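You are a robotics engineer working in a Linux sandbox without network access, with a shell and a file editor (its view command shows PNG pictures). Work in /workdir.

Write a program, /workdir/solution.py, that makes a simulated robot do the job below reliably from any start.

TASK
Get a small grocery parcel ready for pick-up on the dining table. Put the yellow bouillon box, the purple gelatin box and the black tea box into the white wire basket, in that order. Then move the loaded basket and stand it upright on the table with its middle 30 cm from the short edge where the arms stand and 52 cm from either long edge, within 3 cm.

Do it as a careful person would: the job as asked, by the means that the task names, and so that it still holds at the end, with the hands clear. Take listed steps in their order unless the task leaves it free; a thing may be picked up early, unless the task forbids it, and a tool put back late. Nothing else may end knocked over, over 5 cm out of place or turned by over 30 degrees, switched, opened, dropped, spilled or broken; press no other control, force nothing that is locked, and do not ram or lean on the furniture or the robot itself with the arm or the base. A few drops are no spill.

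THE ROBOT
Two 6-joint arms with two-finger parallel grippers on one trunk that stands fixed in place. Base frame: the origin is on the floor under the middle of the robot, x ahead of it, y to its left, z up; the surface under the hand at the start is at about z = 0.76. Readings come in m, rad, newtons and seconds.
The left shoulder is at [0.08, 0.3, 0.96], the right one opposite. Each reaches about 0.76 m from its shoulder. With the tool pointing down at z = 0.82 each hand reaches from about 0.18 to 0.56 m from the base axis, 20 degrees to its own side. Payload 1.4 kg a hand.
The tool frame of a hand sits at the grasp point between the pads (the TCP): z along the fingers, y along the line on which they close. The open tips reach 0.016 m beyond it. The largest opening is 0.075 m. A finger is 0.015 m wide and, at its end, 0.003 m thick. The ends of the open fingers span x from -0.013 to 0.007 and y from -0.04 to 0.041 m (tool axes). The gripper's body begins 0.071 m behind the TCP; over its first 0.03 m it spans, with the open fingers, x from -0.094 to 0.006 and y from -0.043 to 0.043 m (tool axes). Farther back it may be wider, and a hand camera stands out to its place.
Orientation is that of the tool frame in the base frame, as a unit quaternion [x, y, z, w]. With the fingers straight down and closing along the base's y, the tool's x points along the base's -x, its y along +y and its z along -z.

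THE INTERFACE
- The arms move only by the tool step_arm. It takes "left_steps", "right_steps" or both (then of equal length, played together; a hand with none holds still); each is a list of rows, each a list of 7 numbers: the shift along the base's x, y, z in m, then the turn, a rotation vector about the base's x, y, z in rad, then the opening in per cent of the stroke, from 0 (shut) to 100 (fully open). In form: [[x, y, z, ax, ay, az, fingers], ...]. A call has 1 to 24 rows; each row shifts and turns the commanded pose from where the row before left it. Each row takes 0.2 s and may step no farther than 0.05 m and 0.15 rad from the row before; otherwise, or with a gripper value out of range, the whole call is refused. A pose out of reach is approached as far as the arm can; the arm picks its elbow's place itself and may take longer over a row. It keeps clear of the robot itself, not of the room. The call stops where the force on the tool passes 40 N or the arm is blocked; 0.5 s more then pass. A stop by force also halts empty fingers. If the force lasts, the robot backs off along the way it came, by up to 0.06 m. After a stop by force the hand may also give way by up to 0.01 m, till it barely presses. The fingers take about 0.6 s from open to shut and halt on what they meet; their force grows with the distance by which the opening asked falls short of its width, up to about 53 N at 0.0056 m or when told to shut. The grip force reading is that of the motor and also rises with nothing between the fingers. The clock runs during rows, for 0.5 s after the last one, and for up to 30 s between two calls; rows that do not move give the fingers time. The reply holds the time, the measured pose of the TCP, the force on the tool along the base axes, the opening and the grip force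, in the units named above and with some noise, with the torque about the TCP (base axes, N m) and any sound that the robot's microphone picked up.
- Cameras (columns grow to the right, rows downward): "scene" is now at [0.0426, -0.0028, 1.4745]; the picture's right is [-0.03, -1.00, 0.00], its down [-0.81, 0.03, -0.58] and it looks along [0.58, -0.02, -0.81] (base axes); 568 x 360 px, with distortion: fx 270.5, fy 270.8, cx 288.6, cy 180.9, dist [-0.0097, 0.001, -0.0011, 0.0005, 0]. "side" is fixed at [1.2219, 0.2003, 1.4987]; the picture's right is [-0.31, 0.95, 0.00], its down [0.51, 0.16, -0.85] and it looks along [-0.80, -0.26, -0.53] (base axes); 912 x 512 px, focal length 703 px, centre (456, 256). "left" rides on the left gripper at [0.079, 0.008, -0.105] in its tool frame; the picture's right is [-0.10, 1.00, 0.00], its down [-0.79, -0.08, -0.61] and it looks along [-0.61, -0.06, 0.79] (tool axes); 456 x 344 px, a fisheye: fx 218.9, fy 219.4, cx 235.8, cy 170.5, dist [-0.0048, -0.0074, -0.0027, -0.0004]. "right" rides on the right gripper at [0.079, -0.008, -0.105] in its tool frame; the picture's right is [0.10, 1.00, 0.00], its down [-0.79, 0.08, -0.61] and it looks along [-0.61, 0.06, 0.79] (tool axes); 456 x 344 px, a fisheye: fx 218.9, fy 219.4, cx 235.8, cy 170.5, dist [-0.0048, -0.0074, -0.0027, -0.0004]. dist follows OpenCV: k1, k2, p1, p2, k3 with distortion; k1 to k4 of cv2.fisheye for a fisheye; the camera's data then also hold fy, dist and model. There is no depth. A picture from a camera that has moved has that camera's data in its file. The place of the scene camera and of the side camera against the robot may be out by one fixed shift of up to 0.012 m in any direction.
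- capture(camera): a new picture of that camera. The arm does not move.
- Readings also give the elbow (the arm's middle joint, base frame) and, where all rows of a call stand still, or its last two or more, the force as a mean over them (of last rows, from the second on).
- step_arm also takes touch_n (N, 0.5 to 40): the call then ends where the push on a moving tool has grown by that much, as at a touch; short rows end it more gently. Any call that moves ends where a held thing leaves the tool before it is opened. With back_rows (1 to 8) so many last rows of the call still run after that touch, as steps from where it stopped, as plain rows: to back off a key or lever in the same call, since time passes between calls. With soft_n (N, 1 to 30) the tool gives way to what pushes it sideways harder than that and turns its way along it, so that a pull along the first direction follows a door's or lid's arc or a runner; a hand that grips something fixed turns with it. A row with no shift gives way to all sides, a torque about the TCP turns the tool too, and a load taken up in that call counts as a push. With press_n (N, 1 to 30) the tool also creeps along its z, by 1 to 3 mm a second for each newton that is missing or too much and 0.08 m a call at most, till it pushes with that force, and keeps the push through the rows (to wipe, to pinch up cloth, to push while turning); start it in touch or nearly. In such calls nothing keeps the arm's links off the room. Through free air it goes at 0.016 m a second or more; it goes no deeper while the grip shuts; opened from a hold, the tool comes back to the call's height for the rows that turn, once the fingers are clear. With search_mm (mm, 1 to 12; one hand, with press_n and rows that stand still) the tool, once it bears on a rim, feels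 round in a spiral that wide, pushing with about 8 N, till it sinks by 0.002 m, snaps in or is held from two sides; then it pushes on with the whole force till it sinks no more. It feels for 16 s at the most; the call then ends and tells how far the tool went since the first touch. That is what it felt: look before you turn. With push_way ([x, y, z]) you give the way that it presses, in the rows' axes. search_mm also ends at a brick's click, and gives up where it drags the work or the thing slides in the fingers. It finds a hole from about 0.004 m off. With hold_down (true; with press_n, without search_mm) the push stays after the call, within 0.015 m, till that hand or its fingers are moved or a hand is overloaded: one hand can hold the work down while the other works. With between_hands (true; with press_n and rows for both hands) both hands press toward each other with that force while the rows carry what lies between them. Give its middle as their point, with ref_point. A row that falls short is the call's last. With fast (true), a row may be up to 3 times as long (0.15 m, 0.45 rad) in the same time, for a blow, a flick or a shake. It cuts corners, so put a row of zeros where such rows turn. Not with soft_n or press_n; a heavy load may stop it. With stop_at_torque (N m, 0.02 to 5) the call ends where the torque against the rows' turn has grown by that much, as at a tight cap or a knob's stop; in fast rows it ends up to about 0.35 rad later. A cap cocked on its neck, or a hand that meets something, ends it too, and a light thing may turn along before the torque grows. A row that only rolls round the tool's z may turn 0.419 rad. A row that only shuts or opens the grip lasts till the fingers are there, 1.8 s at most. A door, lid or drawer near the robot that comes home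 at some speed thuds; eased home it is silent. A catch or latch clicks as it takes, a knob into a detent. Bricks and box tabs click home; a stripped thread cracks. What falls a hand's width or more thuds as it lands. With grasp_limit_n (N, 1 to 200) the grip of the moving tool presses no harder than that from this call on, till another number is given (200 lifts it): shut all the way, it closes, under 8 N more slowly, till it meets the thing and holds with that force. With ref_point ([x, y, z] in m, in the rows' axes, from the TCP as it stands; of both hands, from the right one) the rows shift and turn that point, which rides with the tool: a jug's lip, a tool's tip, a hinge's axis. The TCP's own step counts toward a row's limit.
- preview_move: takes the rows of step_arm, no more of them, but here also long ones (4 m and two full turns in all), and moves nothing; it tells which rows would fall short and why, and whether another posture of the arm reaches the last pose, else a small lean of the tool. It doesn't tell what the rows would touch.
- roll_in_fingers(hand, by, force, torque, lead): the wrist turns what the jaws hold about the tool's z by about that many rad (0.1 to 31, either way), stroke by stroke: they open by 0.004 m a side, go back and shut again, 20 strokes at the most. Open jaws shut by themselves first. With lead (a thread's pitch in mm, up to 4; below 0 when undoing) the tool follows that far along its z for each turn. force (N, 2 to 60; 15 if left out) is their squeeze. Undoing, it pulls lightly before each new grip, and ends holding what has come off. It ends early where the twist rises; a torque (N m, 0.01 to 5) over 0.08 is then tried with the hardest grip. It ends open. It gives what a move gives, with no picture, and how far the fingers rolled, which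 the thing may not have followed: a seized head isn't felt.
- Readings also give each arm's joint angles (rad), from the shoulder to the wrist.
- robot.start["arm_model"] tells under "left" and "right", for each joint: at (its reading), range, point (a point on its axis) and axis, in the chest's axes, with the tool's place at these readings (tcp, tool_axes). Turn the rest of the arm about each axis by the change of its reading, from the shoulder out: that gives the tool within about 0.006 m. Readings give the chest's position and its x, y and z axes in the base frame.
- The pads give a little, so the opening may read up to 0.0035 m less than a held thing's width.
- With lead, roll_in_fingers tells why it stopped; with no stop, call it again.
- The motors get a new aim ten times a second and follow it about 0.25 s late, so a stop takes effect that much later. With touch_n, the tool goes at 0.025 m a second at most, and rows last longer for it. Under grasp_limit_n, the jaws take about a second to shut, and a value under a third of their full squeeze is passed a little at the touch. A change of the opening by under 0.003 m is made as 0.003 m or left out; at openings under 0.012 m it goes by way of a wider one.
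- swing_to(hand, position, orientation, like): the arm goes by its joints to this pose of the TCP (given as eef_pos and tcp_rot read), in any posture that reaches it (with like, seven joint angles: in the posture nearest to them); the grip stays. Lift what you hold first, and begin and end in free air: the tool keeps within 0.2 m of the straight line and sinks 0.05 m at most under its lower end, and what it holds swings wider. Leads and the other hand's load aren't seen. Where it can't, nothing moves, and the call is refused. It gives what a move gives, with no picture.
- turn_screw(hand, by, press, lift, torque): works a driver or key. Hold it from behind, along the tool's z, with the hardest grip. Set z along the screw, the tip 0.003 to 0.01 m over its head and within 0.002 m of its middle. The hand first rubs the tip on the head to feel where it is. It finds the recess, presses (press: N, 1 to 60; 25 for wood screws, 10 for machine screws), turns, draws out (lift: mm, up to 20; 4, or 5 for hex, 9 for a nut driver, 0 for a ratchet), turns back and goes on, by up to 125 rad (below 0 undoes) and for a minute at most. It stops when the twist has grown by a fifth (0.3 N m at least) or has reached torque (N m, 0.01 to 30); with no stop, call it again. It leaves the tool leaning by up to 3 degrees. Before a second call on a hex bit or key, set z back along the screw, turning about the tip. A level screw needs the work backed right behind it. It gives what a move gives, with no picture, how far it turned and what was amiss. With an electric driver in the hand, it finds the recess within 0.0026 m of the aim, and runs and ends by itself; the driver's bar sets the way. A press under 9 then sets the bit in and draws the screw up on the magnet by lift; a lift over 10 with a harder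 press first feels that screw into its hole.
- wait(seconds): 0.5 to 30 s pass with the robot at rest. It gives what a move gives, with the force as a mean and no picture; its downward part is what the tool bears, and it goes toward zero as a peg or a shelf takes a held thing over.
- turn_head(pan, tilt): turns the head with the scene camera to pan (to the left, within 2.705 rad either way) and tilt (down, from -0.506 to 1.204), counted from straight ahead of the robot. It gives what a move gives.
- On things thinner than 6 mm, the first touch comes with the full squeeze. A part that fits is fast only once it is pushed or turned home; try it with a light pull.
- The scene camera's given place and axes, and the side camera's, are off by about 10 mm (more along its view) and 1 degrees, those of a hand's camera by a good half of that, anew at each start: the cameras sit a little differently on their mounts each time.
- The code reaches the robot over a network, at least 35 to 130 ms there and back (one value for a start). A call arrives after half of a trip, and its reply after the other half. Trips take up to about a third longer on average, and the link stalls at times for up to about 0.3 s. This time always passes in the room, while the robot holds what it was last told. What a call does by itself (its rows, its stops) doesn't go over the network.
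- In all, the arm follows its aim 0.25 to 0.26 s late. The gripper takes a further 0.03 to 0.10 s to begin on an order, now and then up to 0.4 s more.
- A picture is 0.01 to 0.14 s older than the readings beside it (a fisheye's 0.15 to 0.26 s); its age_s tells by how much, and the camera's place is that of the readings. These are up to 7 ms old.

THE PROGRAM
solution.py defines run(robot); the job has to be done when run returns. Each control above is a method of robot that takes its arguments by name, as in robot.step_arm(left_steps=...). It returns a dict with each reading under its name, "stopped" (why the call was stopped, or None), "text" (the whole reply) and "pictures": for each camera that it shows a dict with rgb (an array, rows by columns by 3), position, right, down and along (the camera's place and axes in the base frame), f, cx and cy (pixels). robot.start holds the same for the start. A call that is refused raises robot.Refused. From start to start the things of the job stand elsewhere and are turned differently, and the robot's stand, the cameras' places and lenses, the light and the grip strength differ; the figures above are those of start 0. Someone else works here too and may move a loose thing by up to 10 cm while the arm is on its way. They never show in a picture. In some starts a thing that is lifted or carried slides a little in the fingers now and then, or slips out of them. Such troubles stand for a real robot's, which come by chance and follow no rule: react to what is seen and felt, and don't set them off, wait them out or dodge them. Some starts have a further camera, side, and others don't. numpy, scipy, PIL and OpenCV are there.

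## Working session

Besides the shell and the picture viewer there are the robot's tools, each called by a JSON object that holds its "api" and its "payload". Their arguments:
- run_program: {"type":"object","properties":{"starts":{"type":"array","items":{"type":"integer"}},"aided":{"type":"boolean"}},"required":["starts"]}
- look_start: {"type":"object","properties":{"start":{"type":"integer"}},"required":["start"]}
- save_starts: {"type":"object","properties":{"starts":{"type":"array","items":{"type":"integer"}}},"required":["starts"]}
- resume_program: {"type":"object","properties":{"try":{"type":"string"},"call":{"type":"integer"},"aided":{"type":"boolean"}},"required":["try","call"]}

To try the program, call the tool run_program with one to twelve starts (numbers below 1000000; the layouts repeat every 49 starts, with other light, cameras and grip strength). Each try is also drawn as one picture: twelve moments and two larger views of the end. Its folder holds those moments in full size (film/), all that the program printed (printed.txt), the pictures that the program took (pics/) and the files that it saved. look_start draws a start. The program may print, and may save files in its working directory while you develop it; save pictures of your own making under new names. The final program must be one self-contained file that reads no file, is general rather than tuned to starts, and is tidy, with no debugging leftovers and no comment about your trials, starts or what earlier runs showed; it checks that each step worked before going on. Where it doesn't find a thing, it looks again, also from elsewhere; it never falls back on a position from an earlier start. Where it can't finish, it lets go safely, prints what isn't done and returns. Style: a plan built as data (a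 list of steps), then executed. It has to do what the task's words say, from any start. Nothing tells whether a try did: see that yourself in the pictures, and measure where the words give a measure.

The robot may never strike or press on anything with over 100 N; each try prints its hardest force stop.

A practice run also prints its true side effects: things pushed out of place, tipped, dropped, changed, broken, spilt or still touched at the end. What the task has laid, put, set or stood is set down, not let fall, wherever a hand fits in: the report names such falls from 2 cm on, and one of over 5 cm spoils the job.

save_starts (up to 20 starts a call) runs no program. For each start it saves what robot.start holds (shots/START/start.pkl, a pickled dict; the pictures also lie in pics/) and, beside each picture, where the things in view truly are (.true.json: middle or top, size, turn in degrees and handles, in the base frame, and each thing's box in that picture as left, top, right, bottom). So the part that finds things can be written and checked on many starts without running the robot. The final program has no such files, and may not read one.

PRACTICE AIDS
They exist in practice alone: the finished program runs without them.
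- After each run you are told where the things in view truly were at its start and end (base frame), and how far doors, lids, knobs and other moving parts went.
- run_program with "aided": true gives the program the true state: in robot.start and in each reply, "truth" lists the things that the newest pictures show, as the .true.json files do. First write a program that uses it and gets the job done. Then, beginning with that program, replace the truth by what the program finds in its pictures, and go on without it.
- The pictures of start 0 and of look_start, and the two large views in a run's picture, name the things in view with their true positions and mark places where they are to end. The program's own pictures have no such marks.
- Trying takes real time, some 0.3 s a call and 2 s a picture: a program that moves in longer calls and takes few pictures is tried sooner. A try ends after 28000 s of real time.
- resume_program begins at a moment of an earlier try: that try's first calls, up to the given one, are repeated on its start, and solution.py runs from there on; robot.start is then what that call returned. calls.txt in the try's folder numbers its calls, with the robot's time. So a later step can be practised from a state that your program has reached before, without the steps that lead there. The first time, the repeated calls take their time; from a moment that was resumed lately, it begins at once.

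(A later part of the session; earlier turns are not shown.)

```bash
cd /workdir; cat src/h_job.py
```

```text
# ---------------------------------------------------------------------------- the job

BOX_GRIP, HANDLE_GRIP = 16, 30
RAISED_Z = 0.965
# Points on the table at which to look for what has not been found.
LOOKOUTS = lattice([0.45, 0.65], [0.0, -0.3, 0.3], [TABLE_Z])


def nearer_hand(point):
    return min(SIDE, key=lambda hand: norm(point - ARM_BASE[hand]))


class Job:
    """The actions that the plan's steps name. Each returns True once it has seen that its goal holds."""

    def __init__(self, robot):
        self.rig = Rig(robot)
        self.world = World(self.rig)
        self.arms = list(self.rig.arms.values())
        self.views, self.detours, self.shifts = [], [], 0

    # Getting about

    def route(self, hand, joints, space, load):
        rig = self.rig
        if not within_limits(joints, 0.01):
            raise Trouble(f"a pose is out of the {hand} arm's reach")
        gap = rig.opening[hand] if load is None else rig.gap(hand)
        for _ in range(3):
            route = rig.arms[hand].route(space, rig.aim[hand], joints, gap, load)
            if route is not None:
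                return route
        raise Trouble(f"there is no free way for the {hand} arm")

    def go(self, hand, joints):
        self.rig.travel(hand, self.route(hand, joints, self.world.space(), None))

    def approach(self, hand, tool, all_is_well, load=None):
        """Take a hand to a true pose, checking shortly before it and there; False if a check fails."""
        arm = self.rig.arms[hand]
        route = self.route(hand, arm.joints(tool), self.world.space(), load)
        way = np.vstack([np.linspace(start, end, 20) for start, end in zip(route, route[1:])])
        far = np.flatnonzero(norm(arm.tool(way)[:, :3, 3] - tool[:3, 3]) > 0.11)
        if len(far):
            leg = far[-1] // 20 + 1
            self.rig.travel(hand, [*route[:leg], way[far[-1]]])
            route = [way[far[-1]], *route[leg:]]
            if not all_is_well(False):
                return False
        self.rig.travel(hand, route, 0.02)
        self.rig.trim([hand])
        return all_is_well(True)

    def park(self, hands=SIDE):
        for hand in hands:
            if norm(self.rig.aim[hand] - PARKED) > 0.01:
                self.go(hand, PARKED)

    def look_at(self, point):
        """Look at a point with the nearer hand's camera, from above everything on the table."""
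        hand = nearer_hand(point)
        self.park(set(SIDE) - {hand})
        options = viewpoints(self.rig.arms[hand], self.world.space(), point)
        if not len(options):
            raise Trouble("a place cannot be looked at from close by")
        self.go(hand, options.costing(0.7 * norm(options.joints - HOME_JOINTS) + RNG.random(len(options))).ranked().joints[0])
        return self.world.look(hand)

    # Learning the scene

    def clear_view(self):
        rig = self.rig
        rig.glide({hand: shifted(rig.tool(hand), max(RAISED_Z - rig.tool(hand)[2, 3], 0) * UP) for hand in SIDE}, 0.03)
        for hand in SIDE:
            rig.travel(hand, [rig.aim[hand], PARKED], 0.04)
        return max(map(rig.miss, SIDE)) < 0.03

    def find_basket(self):
        rig = self.rig
        if rig.calibration.relocate(rig.picture("scene")):
            return True
        rig.calibration.move_basket(flat_pose(*HANDY_PLACE, 0), 0.2, 1.0)
        return any(rig.calibration.relocate(self.look_at(point)[0]) for point in LOOKOUTS)

    def calibrate(self, hand):
        """Look at the basket from postures that differ widely; it must not have moved meanwhile."""
        rig, calibration = self.rig, self.rig.calibration
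        self.park()
        self.world.look("scene")
        before, views, seen = calibration.snapshot(), [], 0
        joints = viewpoints(rig.arms[hand], self.world.space(), self.world.basket[:3, 3] + 0.08 * UP).joints
        tools = rig.arms[hand].tool(joints)
        joints, chosen = joints[(tools[:, 2, 3] > 1.0) & (np.abs(tools[:, 1, 3]) < 0.45)], [PARKED]
        for _ in range(7):
            chosen.append(joints[norm(joints[:, None] - np.array(chosen)).min(1).argmax()])
        for _ in chosen[1:]:
            rig.travel(hand, [rig.aim[hand], chosen.pop(1 + norm(chosen[1:] - rig.aim[hand]).argmin())], 0.04)
            views.append(rig.picture(hand))
            seen += calibration.track(views[-1])
        rig.travel(hand, [rig.aim[hand], PARKED], 0.04)
        if seen < 4 or not calibration.track(rig.picture("scene")):
            calibration.restore(before)
            raise Trouble("the basket was not seen in the same place throughout")
        calibration.learn_fingers(views)
        self.views += views
        return True

    def find_table(self):
        for view in self.views:
            view.pose = self.rig.calibration.camera(view)
        table = find_table([self.world.look("scene")[0], *self.views], self.world.basket)
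        if table is None:
            self.views += [self.look_at(point)[0] for point in LOOKOUTS[1:3]]
            return False
        self.world.table = table
        return True

    def locate(self, name):
        """Find a box from close by: where it is believed to be, or else anywhere."""
        world = self.world
        believed = [world.boxes[name].middle] * 2 if name in world.boxes else []
        if not any(world.find(self.look_at(point)[0], name) for point in [*believed, *LOOKOUTS]):
            raise Trouble(f"the {name} is nowhere to be seen")

    def survey(self):
        """With the arms out of the way, bring the places of the basket and the boxes up to date."""
        world = self.world
        self.park()
        view, basket_seen = world.look("scene")
        if not basket_seen and not self.look_at(world.basket[:3, 3] + 0.08 * UP)[1]:
            raise Trouble("the basket is not to be seen")
        seen = {name for name in CARTONS if world.confirm(view, name)}
        for name in CARTONS:
            if name not in seen:
                world.search(view, name)
                self.locate(name)

    # Packing

    def pack(self, name):
        """Do the most useful thing toward having a box in the basket."""
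        world = self.world
        self.survey()
        if name in world.packed:
            return True
        self.locate(name)
        waiting = [name, *(other for other in world.loose if other != name)]
        box = world.boxes[name]
        ways = plan_transfers(self.arms, world.space(*waiting), [world.boxes[each] for each in waiting],
                              DETOUR_COST + 5 * self.detours.count(name))
        if not len(ways) or ways.cost[0] > 4 + 2 * len(waiting) + 3 * self.shifts:
            space = world.space(*world.packed)
            carry = plan_carry(self.arms, space, handier_places(space, box))
            if carry:
                self.shifts += 1
                return self.carry(*carry)
        if len(ways):
            self.detours += [name] * int(ways.detour[0])
            return self.transfer(name, ways[0])
        options = [drags(arm, world.space(name), box) for arm in self.arms]
        number = np.argmin([each.cost.min(initial=np.inf) for each in options])
        if not len(options[number]):
            raise Trouble("it can be neither taken nor drawn nearer")
        return self.drag(self.arms[number].hand, name, options[number][0])

    def reach_for(self, hand, name, tool):
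        """Bring a hand to a pose planned over a box. The box's small shift and turn since then."""
        world = self.world
        box, basket = world.boxes[name], world.basket

        def unmoved(there):
            view = world.look("scene")[0]
            seen = world.confirm(world.look(hand)[0], name, CLOSELY) or not there and world.confirm(view, name)
            return seen and stride(box.pose, world.boxes[name].pose) < 0.018 and stride(basket, world.basket) < 0.012

        self.park(set(SIDE) - {hand})
        if not self.approach(hand, tool, unmoved):
            raise Trouble("things are not seen where they were")
        return world.boxes[name].pose @ inv(box.pose)

    def transfer(self, name, way):
        """Pick a box up and set it down at its spot."""
        rig, world, hand = self.rig, self.world, self.arms[way.arm].hand
        spot = inv(world.basket) @ way.spot
        rig.fingers([hand], way.gap)
        pick = self.reach_for(hand, name, shifted(way.pick, STANDOFF * UP)) @ way.pick
        rig.glide({hand: shifted(pick, STANDOFF * UP)})
        rig.trim([hand])
        rig.glide({hand: pick})
        rig.trim([hand])
        if rig.miss(hand) > 0.007:
            raise Trouble("the fingers did not get down beside it")
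        rig.fingers([hand], 0.0, grasp_limit_n=BOX_GRIP)
        if abs(rig.gap(hand) - way.width) > 0.006:
            raise Trouble("the fingers did not close on it")
        load = replace(world.boxes[name], pose=inv(way.hold))
        rig.glide({hand: shifted(pick, STANDOFF * UP)})
        world.forget(name)
        self.set_down(hand, name, load, way, spot)

    def set_down(self, hand, name, load, way, spot):
        """Take a held box to its spot (basket frame), planning anew if it slides or the basket moves."""
        rig, world = self.rig, self.world
        basket = world.basket

        def as_planned(_):
            nonlocal load
            if rig.gap(hand) < load.size[1] - 0.008:
                raise Trouble("it has slipped out of the fingers")
            world.look("scene")
            view, tool = world.look(hand)[0], rig.tool(hand)
            found = world.sight(view, name, replace(load, pose=tool @ load.pose), IN_HAND)
            slid = found is not None and stride(tool @ load.pose, found) > 0.016
            if slid:
                load = replace(load, pose=inv(tool) @ found)
            return not slid and stride(basket, world.basket) < 0.007

        for attempt in range(5):
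            if (attempt or as_planned(False)) and self.approach(hand, shifted(way.put, STANDOFF * UP), as_planned, load):
                break
            basket = world.basket
            ways = new_puts(rig.arms[hand], world.space(), load, basket @ spot)
            if not len(ways):
                raise Trouble("there is no place to set it down")
            way = ways[0]
        else:
            raise Trouble("things keep moving")
        rig.glide({hand: way.put})
        rig.lower([hand], 0.03)
        rig.fingers([hand], release_gap(way.width))
        world.rest(name, load.stance, way.spot)
        rig.glide({hand: shifted(way.put, STANDOFF * UP)})
        world.confirm(world.look(hand)[0], name, CLOSELY)

    def drag(self, hand, name, way):
        """Draw a box along the table, pressing lightly on its top."""
        rig, world = self.rig, self.world
        rig.fingers([hand], 0.0, grasp_limit_n=BOX_GRIP)
        above, touch, *_, end, clear = self.reach_for(hand, name, way.tools[0]) @ way.tools
        rig.glide({hand: shifted(touch, 0.002 * UP)})
        rig.trim([hand])
        onward = (end - touch)[:3, 3] / stride(touch, end)
        rig.glide({hand: shifted(touch, DRAG_DEPTH * (0.8 * onward - UP))}, 0.005)
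        rig.glide({hand: shifted(end, DRAG_DEPTH * (0.8 * onward - UP))}, 0.005)
        box = world.boxes[name]
        world.note(name, replace(box, pose=shifted(box.pose, way.travel[-1])))
        rig.glide({hand: clear})
        rig.fingers([hand], MAX_GAP / 2)

    # Moving the basket

    def deliver(self):
        world = self.world
        self.survey()
        if norm((world.basket - world.table)[:2, 3]) < 0.014:
            return True
        space = world.space(*world.packed)
        carry = plan_carry(self.arms, space, pick_up_places(space))
        if not carry:
            raise Trouble("its handles are out of reach")
        return self.carry(*carry)

    def carry(self, target, grips):
        """Carry the basket by both handles, low over the table, and stand it down."""
        rig, world = self.rig, self.world
        start, back = world.basket, pose((0, 0, -HANDLE_STANDOFF))

        def holding(basket):
            return {hand: basket @ grips[hand].hold for hand in SIDE}

        def unmoved(_):
            seen = [world.look(camera)[1] for camera in ("scene", hand)]
            return any(seen) and stride(start, world.basket) < 0.012

        self.park()
        rig.fingers(SIDE, HANDLE_GAP)
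        for hand, tool in holding(start).items():
            if not self.approach(hand, tool @ back, unmoved):
                raise Trouble("the basket is not seen where it was")
        start = world.basket
        rig.glide({hand: tool @ back for hand, tool in holding(start).items()})
        rig.glide(holding(start))
        rig.trim(SIDE)
        rig.fingers(SIDE, 0.0, grasp_limit_n=HANDLE_GRIP)
        if not all(0.003 < rig.gap(hand) < 0.016 for hand in SIDE):
            raise Trouble("the fingers did not close on the handles")
        path = basket_path(start, target, int(stride(start, target) / 0.01) + 2)
        rig.glide(holding(path[0]), 0.005)
        rig.trim(SIDE, 0.004)
        rig.trace(holding(path))
        rig.glide(holding(shifted(target, -0.003 * UP)), 0.004)
        rig.trim(SIDE, 0.004)
        rig.lower(SIDE, 0.018)
        rig.fingers(SIDE, HANDLE_GAP)
        rig.calibration.move_basket(target, 0.008, 0.02)
        rig.glide({hand: tool @ back for hand, tool in holding(target).items()})
        world.look("scene")

    # Ending

    def withdraw(self):
        self.park()
        return max(map(self.rig.miss, SIDE)) < 0.03

    def let_go(self):
        """Stand down what the hands still hold, open them and draw them back from it."""
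        rig = self.rig
        shut = [hand for hand in SIDE if rig.opening[hand] == 0]
        holding = [hand for hand in shut if rig.gap(hand) > 0.003]
        if holding:
            with contextlib.suppress(Trouble):
                rig.lower(holding, 0.25)
        for hand in shut:
            with contextlib.suppress(Trouble):
                rig.fingers([hand], max(release_gap(rig.gap(hand)), HANDLE_GAP))
                rig.glide({hand: rig.tool(hand) @ pose((0, 0, -0.035))})
        self.world.look("scene")


@dataclass
class Step:
    """A goal, and the action of the job that is repeated until the goal is seen to hold."""
    goal: str
    action: Callable
    arguments: tuple = ()
    attempts: int = 3


PACKING = [Step(f"the {name} in the basket", Job.pack, (name,), 12) for name in CARTONS]
DELIVERY = Step("the basket at the pick-up place", Job.deliver, (), 8)
PLAN = [
    Step("the arms out of the way", Job.clear_view),
    Step("the basket found", Job.find_basket),
    *(Step(f"the {hand} arm calibrated", Job.calibrate, (hand,)) for hand in SIDE),
    Step("the table's edges found", Job.find_table),
    *PACKING,
    DELIVERY,
    Step("the hands clear", Job.withdraw),
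]


def perform(job, step):
    """Work at a step until its goal holds; False if the attempts run out first."""
    for _ in range(step.attempts):
        try:
            if step.action(job, *step.arguments):
                return True
        except (Trouble, job.rig.robot.Refused) as trouble:
            print(f"{step.goal}: {trouble}")
            job.let_go()
    return False


def run(robot):
    job = Job(robot)
    for number, step in enumerate(PLAN):
        if not perform(job, step):
            perform(job, PLAN[-1])
            print("Not done:", "; ".join(rest.goal for rest in PLAN[number:-1] or [step]))
            return
    print("Done: the three boxes are in the basket, and it stands at the pick-up place.")
```

```bash
cd /workdir; cat src/g_world.py src/f_rig.py
```

```text
# ---------------------------------------------------------------------------- what is where

# How a box can rest: upright, upside down, flat or on end. Each turns its carton's axes into a block's.
STANCES = pose(turn=np.pi / 2 * np.array([(0, 0, 0), (2, 0, 0), (1, 0, 0), (0, 1, 0)]))
SURE = 0.2
# How uncertain a box's pose is before a look, in its own axes.
ROUGHLY = np.array([0.01, 0.01, 0, 0, 0, 0.12])
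CLOSELY = np.array([0.006, 0.006, 0, 0, 0, 0.035])
IN_HAND = np.array([0.012, 0.001, 0.012, 0.01, 0.12, 0.01])


@dataclass
class Box(Block):
    """One of the grocery boxes as a block with x along its length and z up, when it rests."""
    stance: np.ndarray


def resting_box(name, stance, basket, x, y, yaw):
    """A box, or many, resting on the table or on the basket's floor."""
    size = np.abs(stance[:3, :3]) @ CARTONS[name].size
    frames = flat_pose(x, y, yaw, TABLE_Z + size[2] / 2)
    inside = beyond_wall(basket, frames[..., None, :3, 3]) < 0
    return Box(shifted(frames, inside * BASKET_FLOOR * UP), size, stance)


class World:
    """What the pictures have shown: the table, the basket, the boxes in it and the boxes elsewhere."""

    def __init__(self, rig):
        self.rig, self.calibration = rig, rig.calibration
        self.table, self.loose, self.packed = np.eye(4), {}, {}

    @property
    def basket(self):
        return self.calibration.basket()

    @property
    def boxes(self):
        return self.loose | {name: replace(box, pose=self.basket @ box.pose) for name, box in self.packed.items()}

    def space(self, *without):
        return Space(self.table, self.basket, [box for name, box in self.boxes.items() if name not in without])

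    def forget(self, name):
        self.loose.pop(name, None)
        self.packed.pop(name, None)

    def note(self, name, box):
        self.forget(name)
        if beyond_wall(self.basket, box.middle[None])[0] < 0:
            self.packed[name] = replace(box, pose=inv(self.basket) @ box.pose)
        else:
            self.loose[name] = box

    def look(self, camera):
        """Take a picture and follow the basket in it. The view, and whether it showed the basket."""
        view = self.rig.picture(camera)
        self.calibration.loosen_basket(0.001, 0.003)
        clear = view.behind([box.corners() for box in self.boxes.values()])
        seen = self.calibration.track(clear) or camera == "scene" and self.calibration.relocate(clear)
        view.pose = self.calibration.camera(view)
        return view.behind(rods=wire_rods(self.basket)), seen

    def finder(self, view, name):
        others = [box.corners() for other, box in self.boxes.items() if other != name]
        return BoxFinder(view.behind(others), CARTONS[name])

    def sight(self, view, name, box, sigma):
        """The pose of a box that is expected about there, or None if the view does not show it there."""
        turned = np.abs(box.stance[:3, :3].T)
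        sighting = self.finder(view, name).track(box.pose @ box.stance, np.r_[turned @ sigma[:3], turned @ sigma[3:]])
        return view.pose @ sighting.pose @ inv(box.stance) if merit(sighting) > SURE else None

    def rest(self, name, stance, frame):
        self.note(name, resting_box(name, stance, self.basket, frame[0, 3], frame[1, 3], yaw_of(frame)))

    def confirm(self, view, name, sigma=ROUGHLY):
        """Whether a box is seen about where it was. A distant view only corrects what is clearly off."""
        box = self.boxes.get(name)
        found = None if box is None else self.sight(view, name, box, sigma)
        if found is not None and (view.camera in SIDE or stride(box.pose, found) > 0.015):
            self.rest(name, box.stance, found)
        return found is not None

    def search(self, view, name):
        """Whether a box is seen anywhere, resting in any way."""
        finder, found = self.finder(view, name), []
        for number, stance in enumerate(STANCES):
            yaws = np.radians(np.arange(0, 180 if number < 2 else 360, 15))
            places = lattice(np.arange(0.2, 1.0, 0.011), np.arange(-0.7, 0.7, 0.011), yaws)
            turned = np.abs(stance[:3, :3].T)
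            sighting = finder.search(resting_box(name, stance, self.basket, *places.T).pose @ stance,
                                     np.r_[turned @ ROUGHLY[:3], turned @ ROUGHLY[3:]])
            found.append((merit(sighting) * (0.85 if number else 1), number, view.pose @ sighting.pose @ inv(stance)))
            if found[0][0] > 1.6 * SURE:
                break
        sureness, number, frame = max(found)
        needed = SURE if view.camera in SIDE else 1.5 * SURE if name in self.boxes else 0.7 * SURE
        if sureness > needed:
            self.rest(name, STANCES[number], frame)
        return sureness > needed

    def find(self, view, name):
        return self.confirm(view, name) or self.search(view, name)

# ---------------------------------------------------------------------------- moving

PARKED = np.array([-0.5, -0.35, 1.85, 1.3, np.pi / 2, 0.0])
FRICTION = np.radians([0.17, 0.42, 0.42, 0.33, 0.33, 0.28])
MAX_SAG = np.radians(1.3)


class Trouble(Exception):
    """Something did not go as planned."""


class Rig:
    """The robot with its latest readings. It commands a little beyond its aim, for friction and sag."""

    def __init__(self, robot):
        self.robot, self.reading = robot, robot.start
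        self.calibration = Calibration()
        self.arms = {hand: Arm(hand, self.calibration) for hand in SIDE}
        self.opening = dict.fromkeys(SIDE, MAX_GAP)
        self.command, self.aim, self.lead, self.sag = {}, {}, {}, {}
        self.start_afresh(SIDE)

    def start_afresh(self, hands):
        """Take note that the commanded poses are the measured ones."""
        for hand in hands:
            turn = Rotation.from_quat(self.reading[f"{hand}_tcp_rot"]).as_rotvec()
            self.command[hand] = pose(self.reading[f"{hand}_eef_pos"], turn)
            self.aim[hand], self.lead[hand], self.sag[hand] = self.joints(hand), np.zeros(6), np.zeros(6)

    def joints(self, hand):
        return np.delete(self.reading[f"{hand}_joint angles"], 2)

    def tool(self, hand):
        return self.arms[hand].tool(self.joints(hand))

    def gap(self, hand):
        return self.reading[f"{hand}_finger_gap"]

    def miss(self, hand):
        """How far the hand is from where it is meant to be."""
        return norm((self.tool(hand) - self.arms[hand].tool(self.aim[hand]))[:3, 3])

    def step_to(self, hand, joints):
        self.lead[hand] = np.clip(self.lead[hand] + 2 * (joints - self.aim[hand]), -FRICTION, FRICTION)
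        before, self.aim[hand] = self.command[hand], joints
        self.command[hand] = forward(hand, joints + self.lead[hand] + self.sag[hand])[0]
        return difference(before, self.command[hand])

    def follow(self, paths, **options):
        """Take the hands through postures, one a row, and raise Trouble if the robot stops short."""
        steps = np.array([[self.step_to(hand, joints) for joints in [*path, path[-1]]] for hand, path in paths.items()])
        parts = np.maximum(norm(steps[..., :3]) / 0.048, norm(steps[..., 3:]) / 0.14).max(0).astype(int) + 1
        steps = np.repeat(steps / parts[:, None], parts, 1)
        for first in range(0, parts.sum(), 24):
            rows = {f"{hand}_steps": [[*step, float(100 * self.opening[hand] / MAX_GAP)] for step in part.tolist()]
                    for hand, part in zip(paths, steps[:, first:first + 24])}
            self.reading = self.robot.step_arm(**rows, **options)
            if self.reading["stopped"]:
                self.start_afresh(paths)
                raise Trouble(self.reading["stopped"])

    def travel(self, hand, waypoints, pace=0.03):
        """Go through waypoints in joint space, at no more than this many m a row."""
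        path, self.sag[hand] = [], np.zeros(6)
        for start, end in zip(waypoints, waypoints[1:]):
            tools = forward(hand, np.linspace(start, end, 11))[0]
            count = 10 * max(map(stride, tools, tools[1:])) / pace
            path += list(np.linspace(start, end, int(count) + 2)[1:])
        self.follow({hand: path})

    def trace(self, tools):
        """Take the hands through true tool poses, one a row."""
        paths = {hand: self.arms[hand].joints(poses) for hand, poses in tools.items()}
        if not all(within_limits(path, 0.0).all() for path in paths.values()):
            raise Trouble("the way is out of reach")
        self.follow(paths)

    def glide(self, tools, pace=0.01):
        """Take each hand straight to its true pose."""
        starts = {hand: self.arms[hand].tool(self.aim[hand]) for hand in tools}
        count = int(max(stride(starts[hand], tools[hand]) for hand in tools) / pace) + 2
        self.trace({hand: between(starts[hand], tools[hand], count)[1:] for hand in tools})

    def trim(self, hands, tolerance=0.0015):
        """Make up for what is left of sag and friction."""
        for _ in range(3):
            if max(map(self.miss, hands)) < tolerance:
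                return
            for hand in hands:
                miss = self.aim[hand] - self.joints(hand)
                self.lead[hand] += miss
                self.sag[hand] = np.clip(self.sag[hand] + 0.8 * miss, -MAX_SAG, MAX_SAG)
            self.follow({hand: [self.aim[hand]] for hand in hands})

    def fingers(self, hands, opening, **options):
        self.opening.update(dict.fromkeys(hands, opening))
        self.follow({hand: [self.aim[hand]] for hand in hands}, **options)

    def lower(self, hands, most):
        """Lower what the hands hold in small steps until it bears, so that they no longer follow."""
        for _ in range(int(most / 0.006)):
            aims = {hand: self.arms[hand].tool(self.aim[hand]) for hand in hands}
            if all((self.tool(hand) - aims[hand])[2, 3] > 0.004 for hand in hands):
                return
            self.glide({hand: shifted(aims[hand], -0.006 * UP) for hand in hands}, 0.004)

    def picture(self, camera):
        """A new view, blocked where the arms are in it."""
        picture = self.robot.capture(camera=camera)["pictures"][camera]
        view = View(camera, picture, self.joints(camera) if camera in SIDE else None)
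        view.pose = self.calibration.camera(view)
        return view.behind([body for hand, arm in self.arms.items()
                            for body in arm.bodies(self.joints(hand), self.gap(hand))[:3 if hand == camera else None]])
```

```bash
cd /workdir; cat src/a_geometry.py src/b_camera.py
```

```text
"""Pack three grocery boxes into a wire basket and stand the basket at its pick-up place.

The basket's wires serve as a calibration target for the arms and cameras. Everything after
that is planned in the calibrated frame, checked against fresh pictures and planned anew
when a thing is not where it was. Lengths are in m, angles in rad, poses are 4 x 4 matrices.
"""
import contextlib
import copy
import functools
from collections.abc import Callable
from dataclasses import dataclass, replace

import cv2
import numpy as np
from scipy.spatial.transform import Rotation

# ---------------------------------------------------------------------------- geometry

TABLE_Z = 0.76
TABLE_LENGTH, TABLE_WIDTH = 2.04, 1.04
GOAL_FROM_EDGE = 0.3
UP = np.array([0.0, 0.0, 1.0])
RNG = np.random.default_rng(0)


def pose(position=(0, 0, 0), turn=(0, 0, 0)):
    """Pose(s) from position(s) and rotation vector(s)."""
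    position, turn = np.broadcast_arrays(np.asarray(position, float), np.asarray(turn, float))
    out = np.zeros(position.shape[:-1] + (4, 4))
    out[..., :3, :3] = Rotation.from_rotvec(np.array(turn).reshape(-1, 3)).as_matrix().reshape(
        turn.shape + (3,))
    out[..., :3, 3] = position
    out[..., 3, 3] = 1
    return out


def flat_pose(x, y, yaw, z=TABLE_Z):
    """Level pose(s), on the table unless a height is given."""
    x, y, yaw, z = np.broadcast_arrays(x, y, yaw, z)
    return pose(np.stack([x, y, z], -1), yaw[..., None] * UP)


def twist(frame):
    """Position and rotation vector of a pose, as six numbers."""
    return np.r_[frame[:3, 3], Rotation.from_matrix(frame[:3, :3]).as_rotvec()]


def inv(frame):
    return np.linalg.inv(frame)


def place(frame, points):
    """Points (..., n, 3) given in a frame, in the axes that the frame is given in."""
    return points @ np.swapaxes(frame[..., :3, :3], -1, -2) + frame[..., None, :3, 3]


def shifted(frame, by):
    out = np.array(frame)
    out[..., :3, 3] += by
    return out


def difference(start, end):
    """The shift and turn in the base's axes that lead from one pose to another."""
    return np.r_[end[:3, 3] - start[:3, 3], Rotation.from_matrix(end[:3, :3] @ start[:3, :3].T).as_rotvec()]


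def moved(frame, step):
    """Pose(s) after such a shift and turn."""
    return pose(frame[..., :3, 3] + step[..., :3], step[..., 3:]) @ shifted(frame, -frame[..., :3, 3])


def between(start, end, count):
    """Poses on the straight way from one pose to another, both included."""
    return moved(start, np.linspace(0, 1, count)[:, None] * difference(start, end))


def stride(start, end):
    """The length of that way; a turn counts as the path of a point 0.3 m off its axis."""
    step = difference(start, end)
    return max(norm(step[:3]), 0.3 * norm(step[3:]))


def scattered(frames, sigma, count):
    """So many random poses about each of these, with a spread of six numbers in its own axes."""
    draws = RNG.normal(size=(count, 1, 6)) * sigma
    return (frames @ pose(draws[..., :3], draws[..., 3:])).reshape(-1, 4, 4)


def yaw_of(frame):
    return np.arctan2(frame[..., 1, 0], frame[..., 0, 0])


def norm(vectors):
    return np.sqrt(np.einsum("...i,...i", vectors, vectors))


def wrap(angle, period=2 * np.pi):
    return (angle + period / 2) % period - period / 2


def lattice(*axes):
    """Every combination of the values, one row each."""
    return np.stack(np.meshgrid(*axes, indexing="ij"), -1).reshape(-1, len(axes))


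def jacobian(function, x, step=1e-5):
    """Value and derivative of a vector function."""
    value = function(x)
    return value, np.stack([function(x + step * e) - value for e in np.eye(len(x))], -1) / step


# ---------------------------------------------------------------------------- arm kinematics

SIDE = {"left": 1.0, "right": -1.0}
ARM_BASE = {hand: np.array([0.06, 0.3 * side, 0.96]) for hand, side in SIDE.items()}
SHOULDER_OUT, UPPER_ARM, FOREARM, FOREARM_BEND, WRIST_LINK = 0.02, 0.264, 0.2522, 0.2402, 0.074
WRIST_TO_TCP = np.array([0.044, 0.0, 0.1662])
JOINT_LOW = np.array([-2.583, -1.536, 0.035, -1.536, 0.035, -2.059])
JOINT_HIGH = np.array([3.019, 2.059, 3.054, 1.536, 3.107, 2.059])
HOME_JOINTS = np.array([0.0, 0.46, 1.62, 1.06, np.pi / 2, 0.0])


def forward(hand, joints):
    """Tool pose and the places of shoulder, elbow, wrist pitch joint and wrist centre."""
    side = SIDE[hand]
    base, upper, fore, pitch, yaw, roll = (joints[..., i, None] for i in range(6))
    out = np.cos(base) * [1, 0, 0] - side * np.sin(base) * [0, 1, 0]

    def link(angle):
        return np.sin(angle) * out + np.cos(angle) * UP

    pitch = upper + fore + pitch
    shoulder = ARM_BASE[hand] + SHOULDER_OUT * out
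    elbow = shoulder + UPPER_ARM * link(upper)
    hinge = elbow + FOREARM * link(upper + fore - FOREARM_BEND)
    wrist = hinge + WRIST_LINK * link(pitch)
    z = link(pitch) * np.sin(yaw) - side * np.cross(UP, out) * np.cos(yaw)
    x = link(pitch + np.pi / 2)
    x = x * np.cos(roll) - side * np.cross(z, x) * np.sin(roll)
    tool = np.zeros(joints.shape[:-1] + (4, 4))
    tool[..., :3, :3] = np.stack([x, np.cross(z, x), z], -1)
    tool[..., :3, 3] = wrist + tool[..., :3, :3] @ WRIST_TO_TCP
    tool[..., 3, 3] = 1
    return tool, np.stack([shoulder, elbow, hinge, wrist], -2)


def inverse(hand, tool):
    """Joint angles for tool pose(s); NaN where the arm is too short."""
    side = SIDE[hand]
    x, z = tool[..., :3, 0], tool[..., :3, 2]
    wrist = tool[..., :3, 3] - tool[..., :3, :3] @ WRIST_TO_TCP - ARM_BASE[hand]
    base = np.arctan2(wrist[..., 1], wrist[..., 0])
    out = np.stack([np.cos(base), np.sin(base), 0 * base], -1)
    pitch = np.arctan2((z * out).sum(-1), z[..., 2]) % (2 * np.pi)
    yaw = np.arccos(np.clip(-side * (z * np.cross(UP, out)).sum(-1), -1, 1))
    ahead = norm(wrist[..., :2]) - SHOULDER_OUT - WRIST_LINK * np.sin(pitch)
    height = wrist[..., 2] - WRIST_LINK * np.cos(pitch)
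    cosine = (ahead ** 2 + height ** 2 - UPPER_ARM ** 2 - FOREARM ** 2) / (2 * UPPER_ARM * FOREARM)
    bend = np.arccos(np.where(np.abs(cosine) <= 1, cosine, np.nan))
    upper = np.arctan2(ahead, height) - np.arctan2(FOREARM * np.sin(bend),
                                                   UPPER_ARM + FOREARM * np.cos(bend))
    fore = bend + FOREARM_BEND
    x0 = out * np.cos(pitch)[..., None] - UP * np.sin(pitch)[..., None]
    roll = np.arctan2((x * np.cross(z, x0)).sum(-1), (x * x0).sum(-1))
    return np.stack([-side * base, upper, fore, pitch - upper - fore, yaw, -side * roll], -1)


def within_limits(joints, margin=0.04):
    """Whether the joints are off their stops and the elbow is short of straight."""
    inside = (joints > JOINT_LOW + margin) & (joints < JOINT_HIGH - margin)
    return inside.all(-1) & (joints[..., 2] > FOREARM_BEND + 6 * margin)


def tool_pose(position, heading, tilt, roll=0.0):
    """Tool pointing down, swung up by tilt toward the heading and rolled about its own z."""
    heading, tilt, roll = (np.asarray(a, float)[..., None] for a in (heading, tilt, roll))
    return pose(position, heading * UP) @ pose(turn=(np.pi - tilt) * [0, 1, 0]) @ pose(turn=roll * UP)


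# ---------------------------------------------------------------------------- pictures

FAR = 9.0


def sample(image, pixels, blend=cv2.INTER_LINEAR):
    """Values of an image at pixels (..., 2)."""
    flat = pixels.reshape(-1, 2).astype(np.float32)
    rows = np.vstack([flat, np.zeros((1024 - len(flat) % 1024, 2), np.float32)]).reshape(-1, 1024, 2)
    values = cv2.remap(image, rows, None, blend, borderMode=cv2.BORDER_REPLICATE)
    return values.reshape(-1, *image.shape[2:])[:len(flat)].reshape(pixels.shape[:-1] + image.shape[2:])


def blur(image, sigma):
    return cv2.GaussianBlur(image.astype(np.float32), (0, 0), sigma)


class View:
    """One picture with its lens, the pose it was given with and the pose it is believed to have."""

    def __init__(self, camera, picture, joints=None):
        self.camera, self.joints = camera, joints
        self.rgb = np.asarray(picture["rgb"], np.float32)
        self.gray = self.rgb.mean(2)
        axes = np.array([picture["right"], picture["down"], picture["along"]], float).T
        self.given = pose(picture["position"], Rotation.from_matrix(axes).as_rotvec())
        self.pose = self.given
        self.focal = np.array([picture["f"], picture.get("fy", picture["f"])])
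        self.centre = np.array([picture["cx"], picture["cy"]])
        self.fisheye = picture.get("model") == "fisheye"
        self.dist = np.array(picture.get("dist", np.zeros(5)), float)
        self.depth = np.full(self.gray.shape, FAR, np.float32)

    def pixels(self, points):
        """Pixels of points in the camera's own axes, and whether they are in the picture."""
        x, y, z = np.moveaxis(points, -1, 0)
        k = self.dist
        if self.fisheye:
            radius = np.hypot(x, y) + 1e-9
            angle = np.arctan2(radius, z)
            scale = angle * np.polyval(np.r_[k[3::-1], 1], angle ** 2) / radius
            u, v, inside = x * scale, y * scale, angle < 1.0
        else:
            x, y = x / np.maximum(z, 0.01), y / np.maximum(z, 0.01)
            r2 = x * x + y * y
            scale = np.polyval([k[4], k[1], k[0], 1], r2)
            u = x * scale + 2 * k[2] * x * y + k[3] * (r2 + 2 * x * x)
            v = y * scale + 2 * k[3] * x * y + k[2] * (r2 + 2 * y * y)
            inside = (z > 0.05) & (r2 < 2.5)
        pixels = np.stack([u, v], -1) * self.focal + self.centre
        return pixels, inside & ((pixels > 1) & (pixels < np.array(self.gray.shape[::-1]) - 2)).all(-1)

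    def visible(self, points):
        """As pixels(), but a point behind something known counts as out of the picture."""
        pixels, inside = self.pixels(points)
        return pixels, inside & (sample(self.depth, pixels, cv2.INTER_NEAREST) > norm(points))

    def project(self, points):
        """Pixels of points in the base frame, and whether they can be seen."""
        return self.visible((points - self.pose[:3, 3]) @ self.pose[:3, :3])

    def behind(self, bodies=(), rods=()):
        """The same view, blocked by convex bodies (corners) and by rods (start, end, radius) in the base frame."""
        view, to_camera = copy.copy(self), inv(self.pose)
        view.depth = np.full_like(self.depth, FAR)
        if len(rods):
            ends = place(to_camera, rods[:, :6].reshape(-1, 2, 3))
            pixels, inside = self.pixels(ends)
            distances = np.where(inside.all(1), norm(ends[:, 0]), 0)
            for i in np.argsort(-distances)[:np.count_nonzero(distances)]:
                cv2.line(view.depth, *np.round(8 * pixels[i]).astype(int), distances[i],
                         int(2 * rods[i, 6] * self.focal[0] / distances[i] + 2), shift=3)
        for corners in bodies:
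            corners = place(to_camera, corners)
            points = ((corners[:, None] + corners) / 2).reshape(-1, 3)
            points = points[points[:, 2] > (0.15 if self.fisheye else 0.45) * norm(points)]
            if len(points) > 2:
                hull = cv2.convexHull(np.round(self.pixels(points)[0]).astype(np.int32))
                body = cv2.fillConvexPoly(np.full_like(self.depth, FAR), hull, np.percentile(norm(points), 20))
                view.depth = np.minimum(view.depth, body)
        view.depth = np.minimum(view.depth, self.depth)
        return view


MAP_STEP = 0.005
MAP_X, MAP_Y = np.arange(0.1, 1.15, MAP_STEP), np.arange(-0.85, 0.85, MAP_STEP)


def top_view(view, image, height):
    """An image of the view laid out on a level plane (rows x, columns y); zero where unseen."""
    pixels, seen = view.project(lattice(MAP_X, MAP_Y, [height]))
    return (sample(image, pixels) * seen).astype(np.float32).reshape(len(MAP_X), len(MAP_Y))


def peaks(score, count, spacing):
    """Indices of the highest values of a top view that lie some way apart."""
    size = 2 * int(spacing / MAP_STEP) + 1
    tops = np.argwhere((score >= cv2.dilate(score, np.ones((size, size), np.uint8))) & (score > 0))
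    return tops[np.argsort(-score[tuple(tops.T)])[:count]]


class Scan:
    """Short runs of pixels across the lines of a model that has this pose in a camera's axes."""

    def __init__(self, view, frame, points, ways, reach):
        self.points, self.reach = points, reach
        self.pixels, self.seen = view.visible(place(frame, points))
        along = view.pixels(place(frame, points + 1e-3 * ways))[0] - self.pixels
        self.along = along / (norm(along)[:, None] + 1e-9)
        self.across = self.along[:, ::-1] * [-1, 1]
        self.steps = np.arange(-reach, reach + 0.1, 0.5)

    def profile(self, image, offset):
        at = self.pixels[:, None] + self.across[:, None] * (self.steps + offset)[..., None]
        return sum(sample(image, at + self.along[:, None] * k) for k in (-1.5, 0, 1.5)) / 3

    def settle(self, strength, clear, shape):
        """Note where each line truly runs: at the top of the shape, where it is strongest and near."""
        best = np.argmax(strength * (1 - 0.3 * (self.steps / self.reach) ** 2), 1)
        rows, best = np.arange(len(best)), np.clip(best, 1, len(self.steps) - 2)
        before, top, after = (shape[rows, best + k] for k in (-1, 0, 1))
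        offset = self.steps[best] + 0.5 * np.clip(
            (before - after) / (2 * np.minimum(before - 2 * top + after, -1e-6)), -1, 1)
        self.targets = self.pixels + self.across * offset[:, None]
        self.found = self.seen & clear[rows, best] & (np.abs(offset) < self.reach - 0.4)
        return self


@dataclass
class Sighting:
    """A thing's pose in a camera's axes, with the information that the picture holds on it."""
    pose: np.ndarray
    information: np.ndarray
    matched: int
    share: float
    likeness: float = 0.0
    shown: float = 0.0


UNSEEN = Sighting(pose(FAR * UP), np.eye(6), 0, 0.0)


def fit_lines(view, match, guess, spread, scale=1.0, start=None):
    """Pull a model's lines onto the picture; its pose (camera axes) is a guess with this covariance."""
    frame, stiffness = guess if start is None else start, np.linalg.inv(spread)
    for reach in np.round(scale * np.array([6, 6, 5, 4, 3, 3, 2, 2])):
        scan = match(view, frame, reach)
        found = scan.found
        if found.sum() < 12:
            return UNSEEN

        def misses(x):
            pixels = view.pixels(place(frame @ pose(x[:3], x[3:]), scan.points[found]))[0]
            return ((pixels - scan.targets[found]) * scan.across[found]).sum(1)

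        for _ in range(2):
            error, slope = jacobian(misses, np.zeros(6))
            weighted = slope.T / (1 + (4 * error / reach) ** 2) / (0.6 * scale) ** 2
            step = -np.linalg.solve(weighted @ slope + stiffness,
                                    weighted @ error + stiffness @ twist(inv(guess) @ frame))
            frame = frame @ pose(step[:3], step[3:])
    matched = int((np.abs(error) < 0.7 * scale).sum())
    return Sighting(frame, weighted @ slope, matched, matched / scan.seen.sum())


# ---------------------------------------------------------------------------- the basket in a picture

# Basket frame: origin under its middle, y along its length.
BASKET_HALF = 0.1, 0.18
BASKET_CORNER, BASKET_FLOOR, BASKET_RIM = 0.025, 0.006, 0.154
HANDLE_OUT, HANDLE_HALF, HANDLE_Z = 0.192, 0.05, 0.166
CROSS_WIRES, LONG_WIRES = np.linspace(-0.14, 0.1, 5), np.linspace(-0.07, 0.065, 4)


def basket_wires():
    """Points along the basket's wires, with the wire's direction and radius at each."""
    (a, b), wires = BASKET_HALF, []
    for s in (1, -1):
        for z in (0.004, BASKET_RIM):
            wires += [((s * a, -0.15, z), (s * a, 0.15, z), 0.003),
                      ((-0.07, s * b, z), (0.07, s * b, z), 0.003)]
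        wires += [((-0.04, s * HANDLE_OUT, HANDLE_Z), (0.04, s * HANDLE_OUT, HANDLE_Z), 0.004)]
        wires += [((s * a, y, 0.02), (s * a, y, 0.145), 0.002) for y in CROSS_WIRES]
        wires += [((x, s * b, 0.02), (x, s * b, 0.145), 0.002) for x in LONG_WIRES]
    wires += [((-0.085, y, 0.001), (0.085, y, 0.001), 0.002) for y in CROSS_WIRES]
    wires += [((x, -0.165, 0.004), (x, 0.165, 0.004), 0.002) for x in LONG_WIRES]
    rows = []
    for start, end, radius in wires:
        run = np.subtract(end, start)
        count = round(norm(run) / 0.018)
        rows += [np.r_[start + run * (i + 0.5) / count, run / norm(run), radius] for i in range(count)]
    rows = np.array(rows)
    return rows[:, :3], rows[:, 3:6], rows[:, 6]


WIRE_POINTS, WIRE_WAYS, WIRE_RADII = basket_wires()


def wire_rods(basket):
    return np.c_[(*(place(basket, WIRE_POINTS + s * WIRE_WAYS) for s in (-0.011, 0.011)), WIRE_RADII)]


def line_image(view):
    """High on thin white lines."""
    whiteness = blur(view.rgb.min(2), 0.7)
    size = 11 if view.fisheye else 7
    return np.clip(cv2.morphologyEx(whiteness, cv2.MORPH_TOPHAT, np.ones((size, size), np.uint8)) - 8, 0, 50)


def match_wires(view, basket, reach):
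    """For each wire point, the middle of the nearest bright line across it."""
    scan = Scan(view, basket, WIRE_POINTS, WIRE_WAYS, reach)
    half = np.maximum(WIRE_RADII * view.focal[0] / norm(place(basket, WIRE_POINTS)), 0.7)[:, None]
    middle = sum(scan.profile(view.gray, k * half) for k in (-0.55, 0, 0.55)) / 3
    left, right = scan.profile(view.gray, half + 1.5), scan.profile(view.gray, -half - 1.5)
    ridge, contrast = middle - (left + right) / 2, middle - np.maximum(left, right)
    return scan.settle(np.minimum(ridge, 2 * contrast), contrast > 10, ridge)


def best_basket(view, guesses, spread):
    fits = [fit_lines(view, match_wires, guess, spread) for guess in guesses]
    return max(fits, key=lambda fit: fit.matched * fit.share, default=UNSEEN)


def is_basket(sighting):
    return sighting.matched >= 70 and sighting.share >= 0.45


def track_basket(view, expected, spread):
    """Find the basket about an expected pose (camera axes) that is uncertain by this covariance."""
    fit = fit_lines(view, match_wires, expected, 4 * spread)
    if is_basket(fit) and fit.share > 0.65:
        return fit
    draws = RNG.multivariate_normal(np.zeros(6), 2 * spread, 6000)
    guesses = expected @ pose(draws[:, :3], draws[:, 3:])
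    lines = line_image(view)
    pixels, seen = view.visible(place(guesses, WIRE_POINTS[::3]))
    score = (sample(blur(lines, 2) - blur(lines, 7), pixels) * seen).sum(1)
    return best_basket(view, [expected, *guesses[np.argsort(-score)[:12]]], 4 * spread)


def search_basket(view):
    """Find the basket anywhere on the table, by its floor and rim in two top views."""
    lines, size = line_image(view), 45
    planes = []
    for height in (0.004, BASKET_RIM):
        top = top_view(view, lines, TABLE_Z + height)
        planes.append((blur(top, 1) - blur(top, 4), WIRE_POINTS[np.abs(WIRE_POINTS[:, 2] - height) < 0.004]))
    yaws, scores = np.radians(np.arange(-180, 180, 4)), []
    for yaw in yaws:
        scores.append(0)
        for top, points in planes:
            cells = np.round(place(flat_pose(0, 0, yaw), points)[:, :2] / MAP_STEP).astype(int) + size
            pattern = np.zeros((2 * size + 1, 2 * size + 1), np.float32)
            pattern[tuple(cells.T)] = len(points) ** -0.5
            scores[-1] = scores[-1] + cv2.filter2D(top, -1, pattern, borderType=cv2.BORDER_CONSTANT)
    scores = np.array(scores)
    guesses = [inv(view.pose) @ flat_pose(MAP_X[i], MAP_Y[j], yaws[scores[:, i, j].argmax()] + flip)
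               for i, j in peaks(scores.max(0), 5, 0.015) for flip in (0, np.pi)]
    return best_basket(view, guesses, np.diag([0.03, 0.03, 0.02, 0.03, 0.03, 0.1]) ** 2)
```

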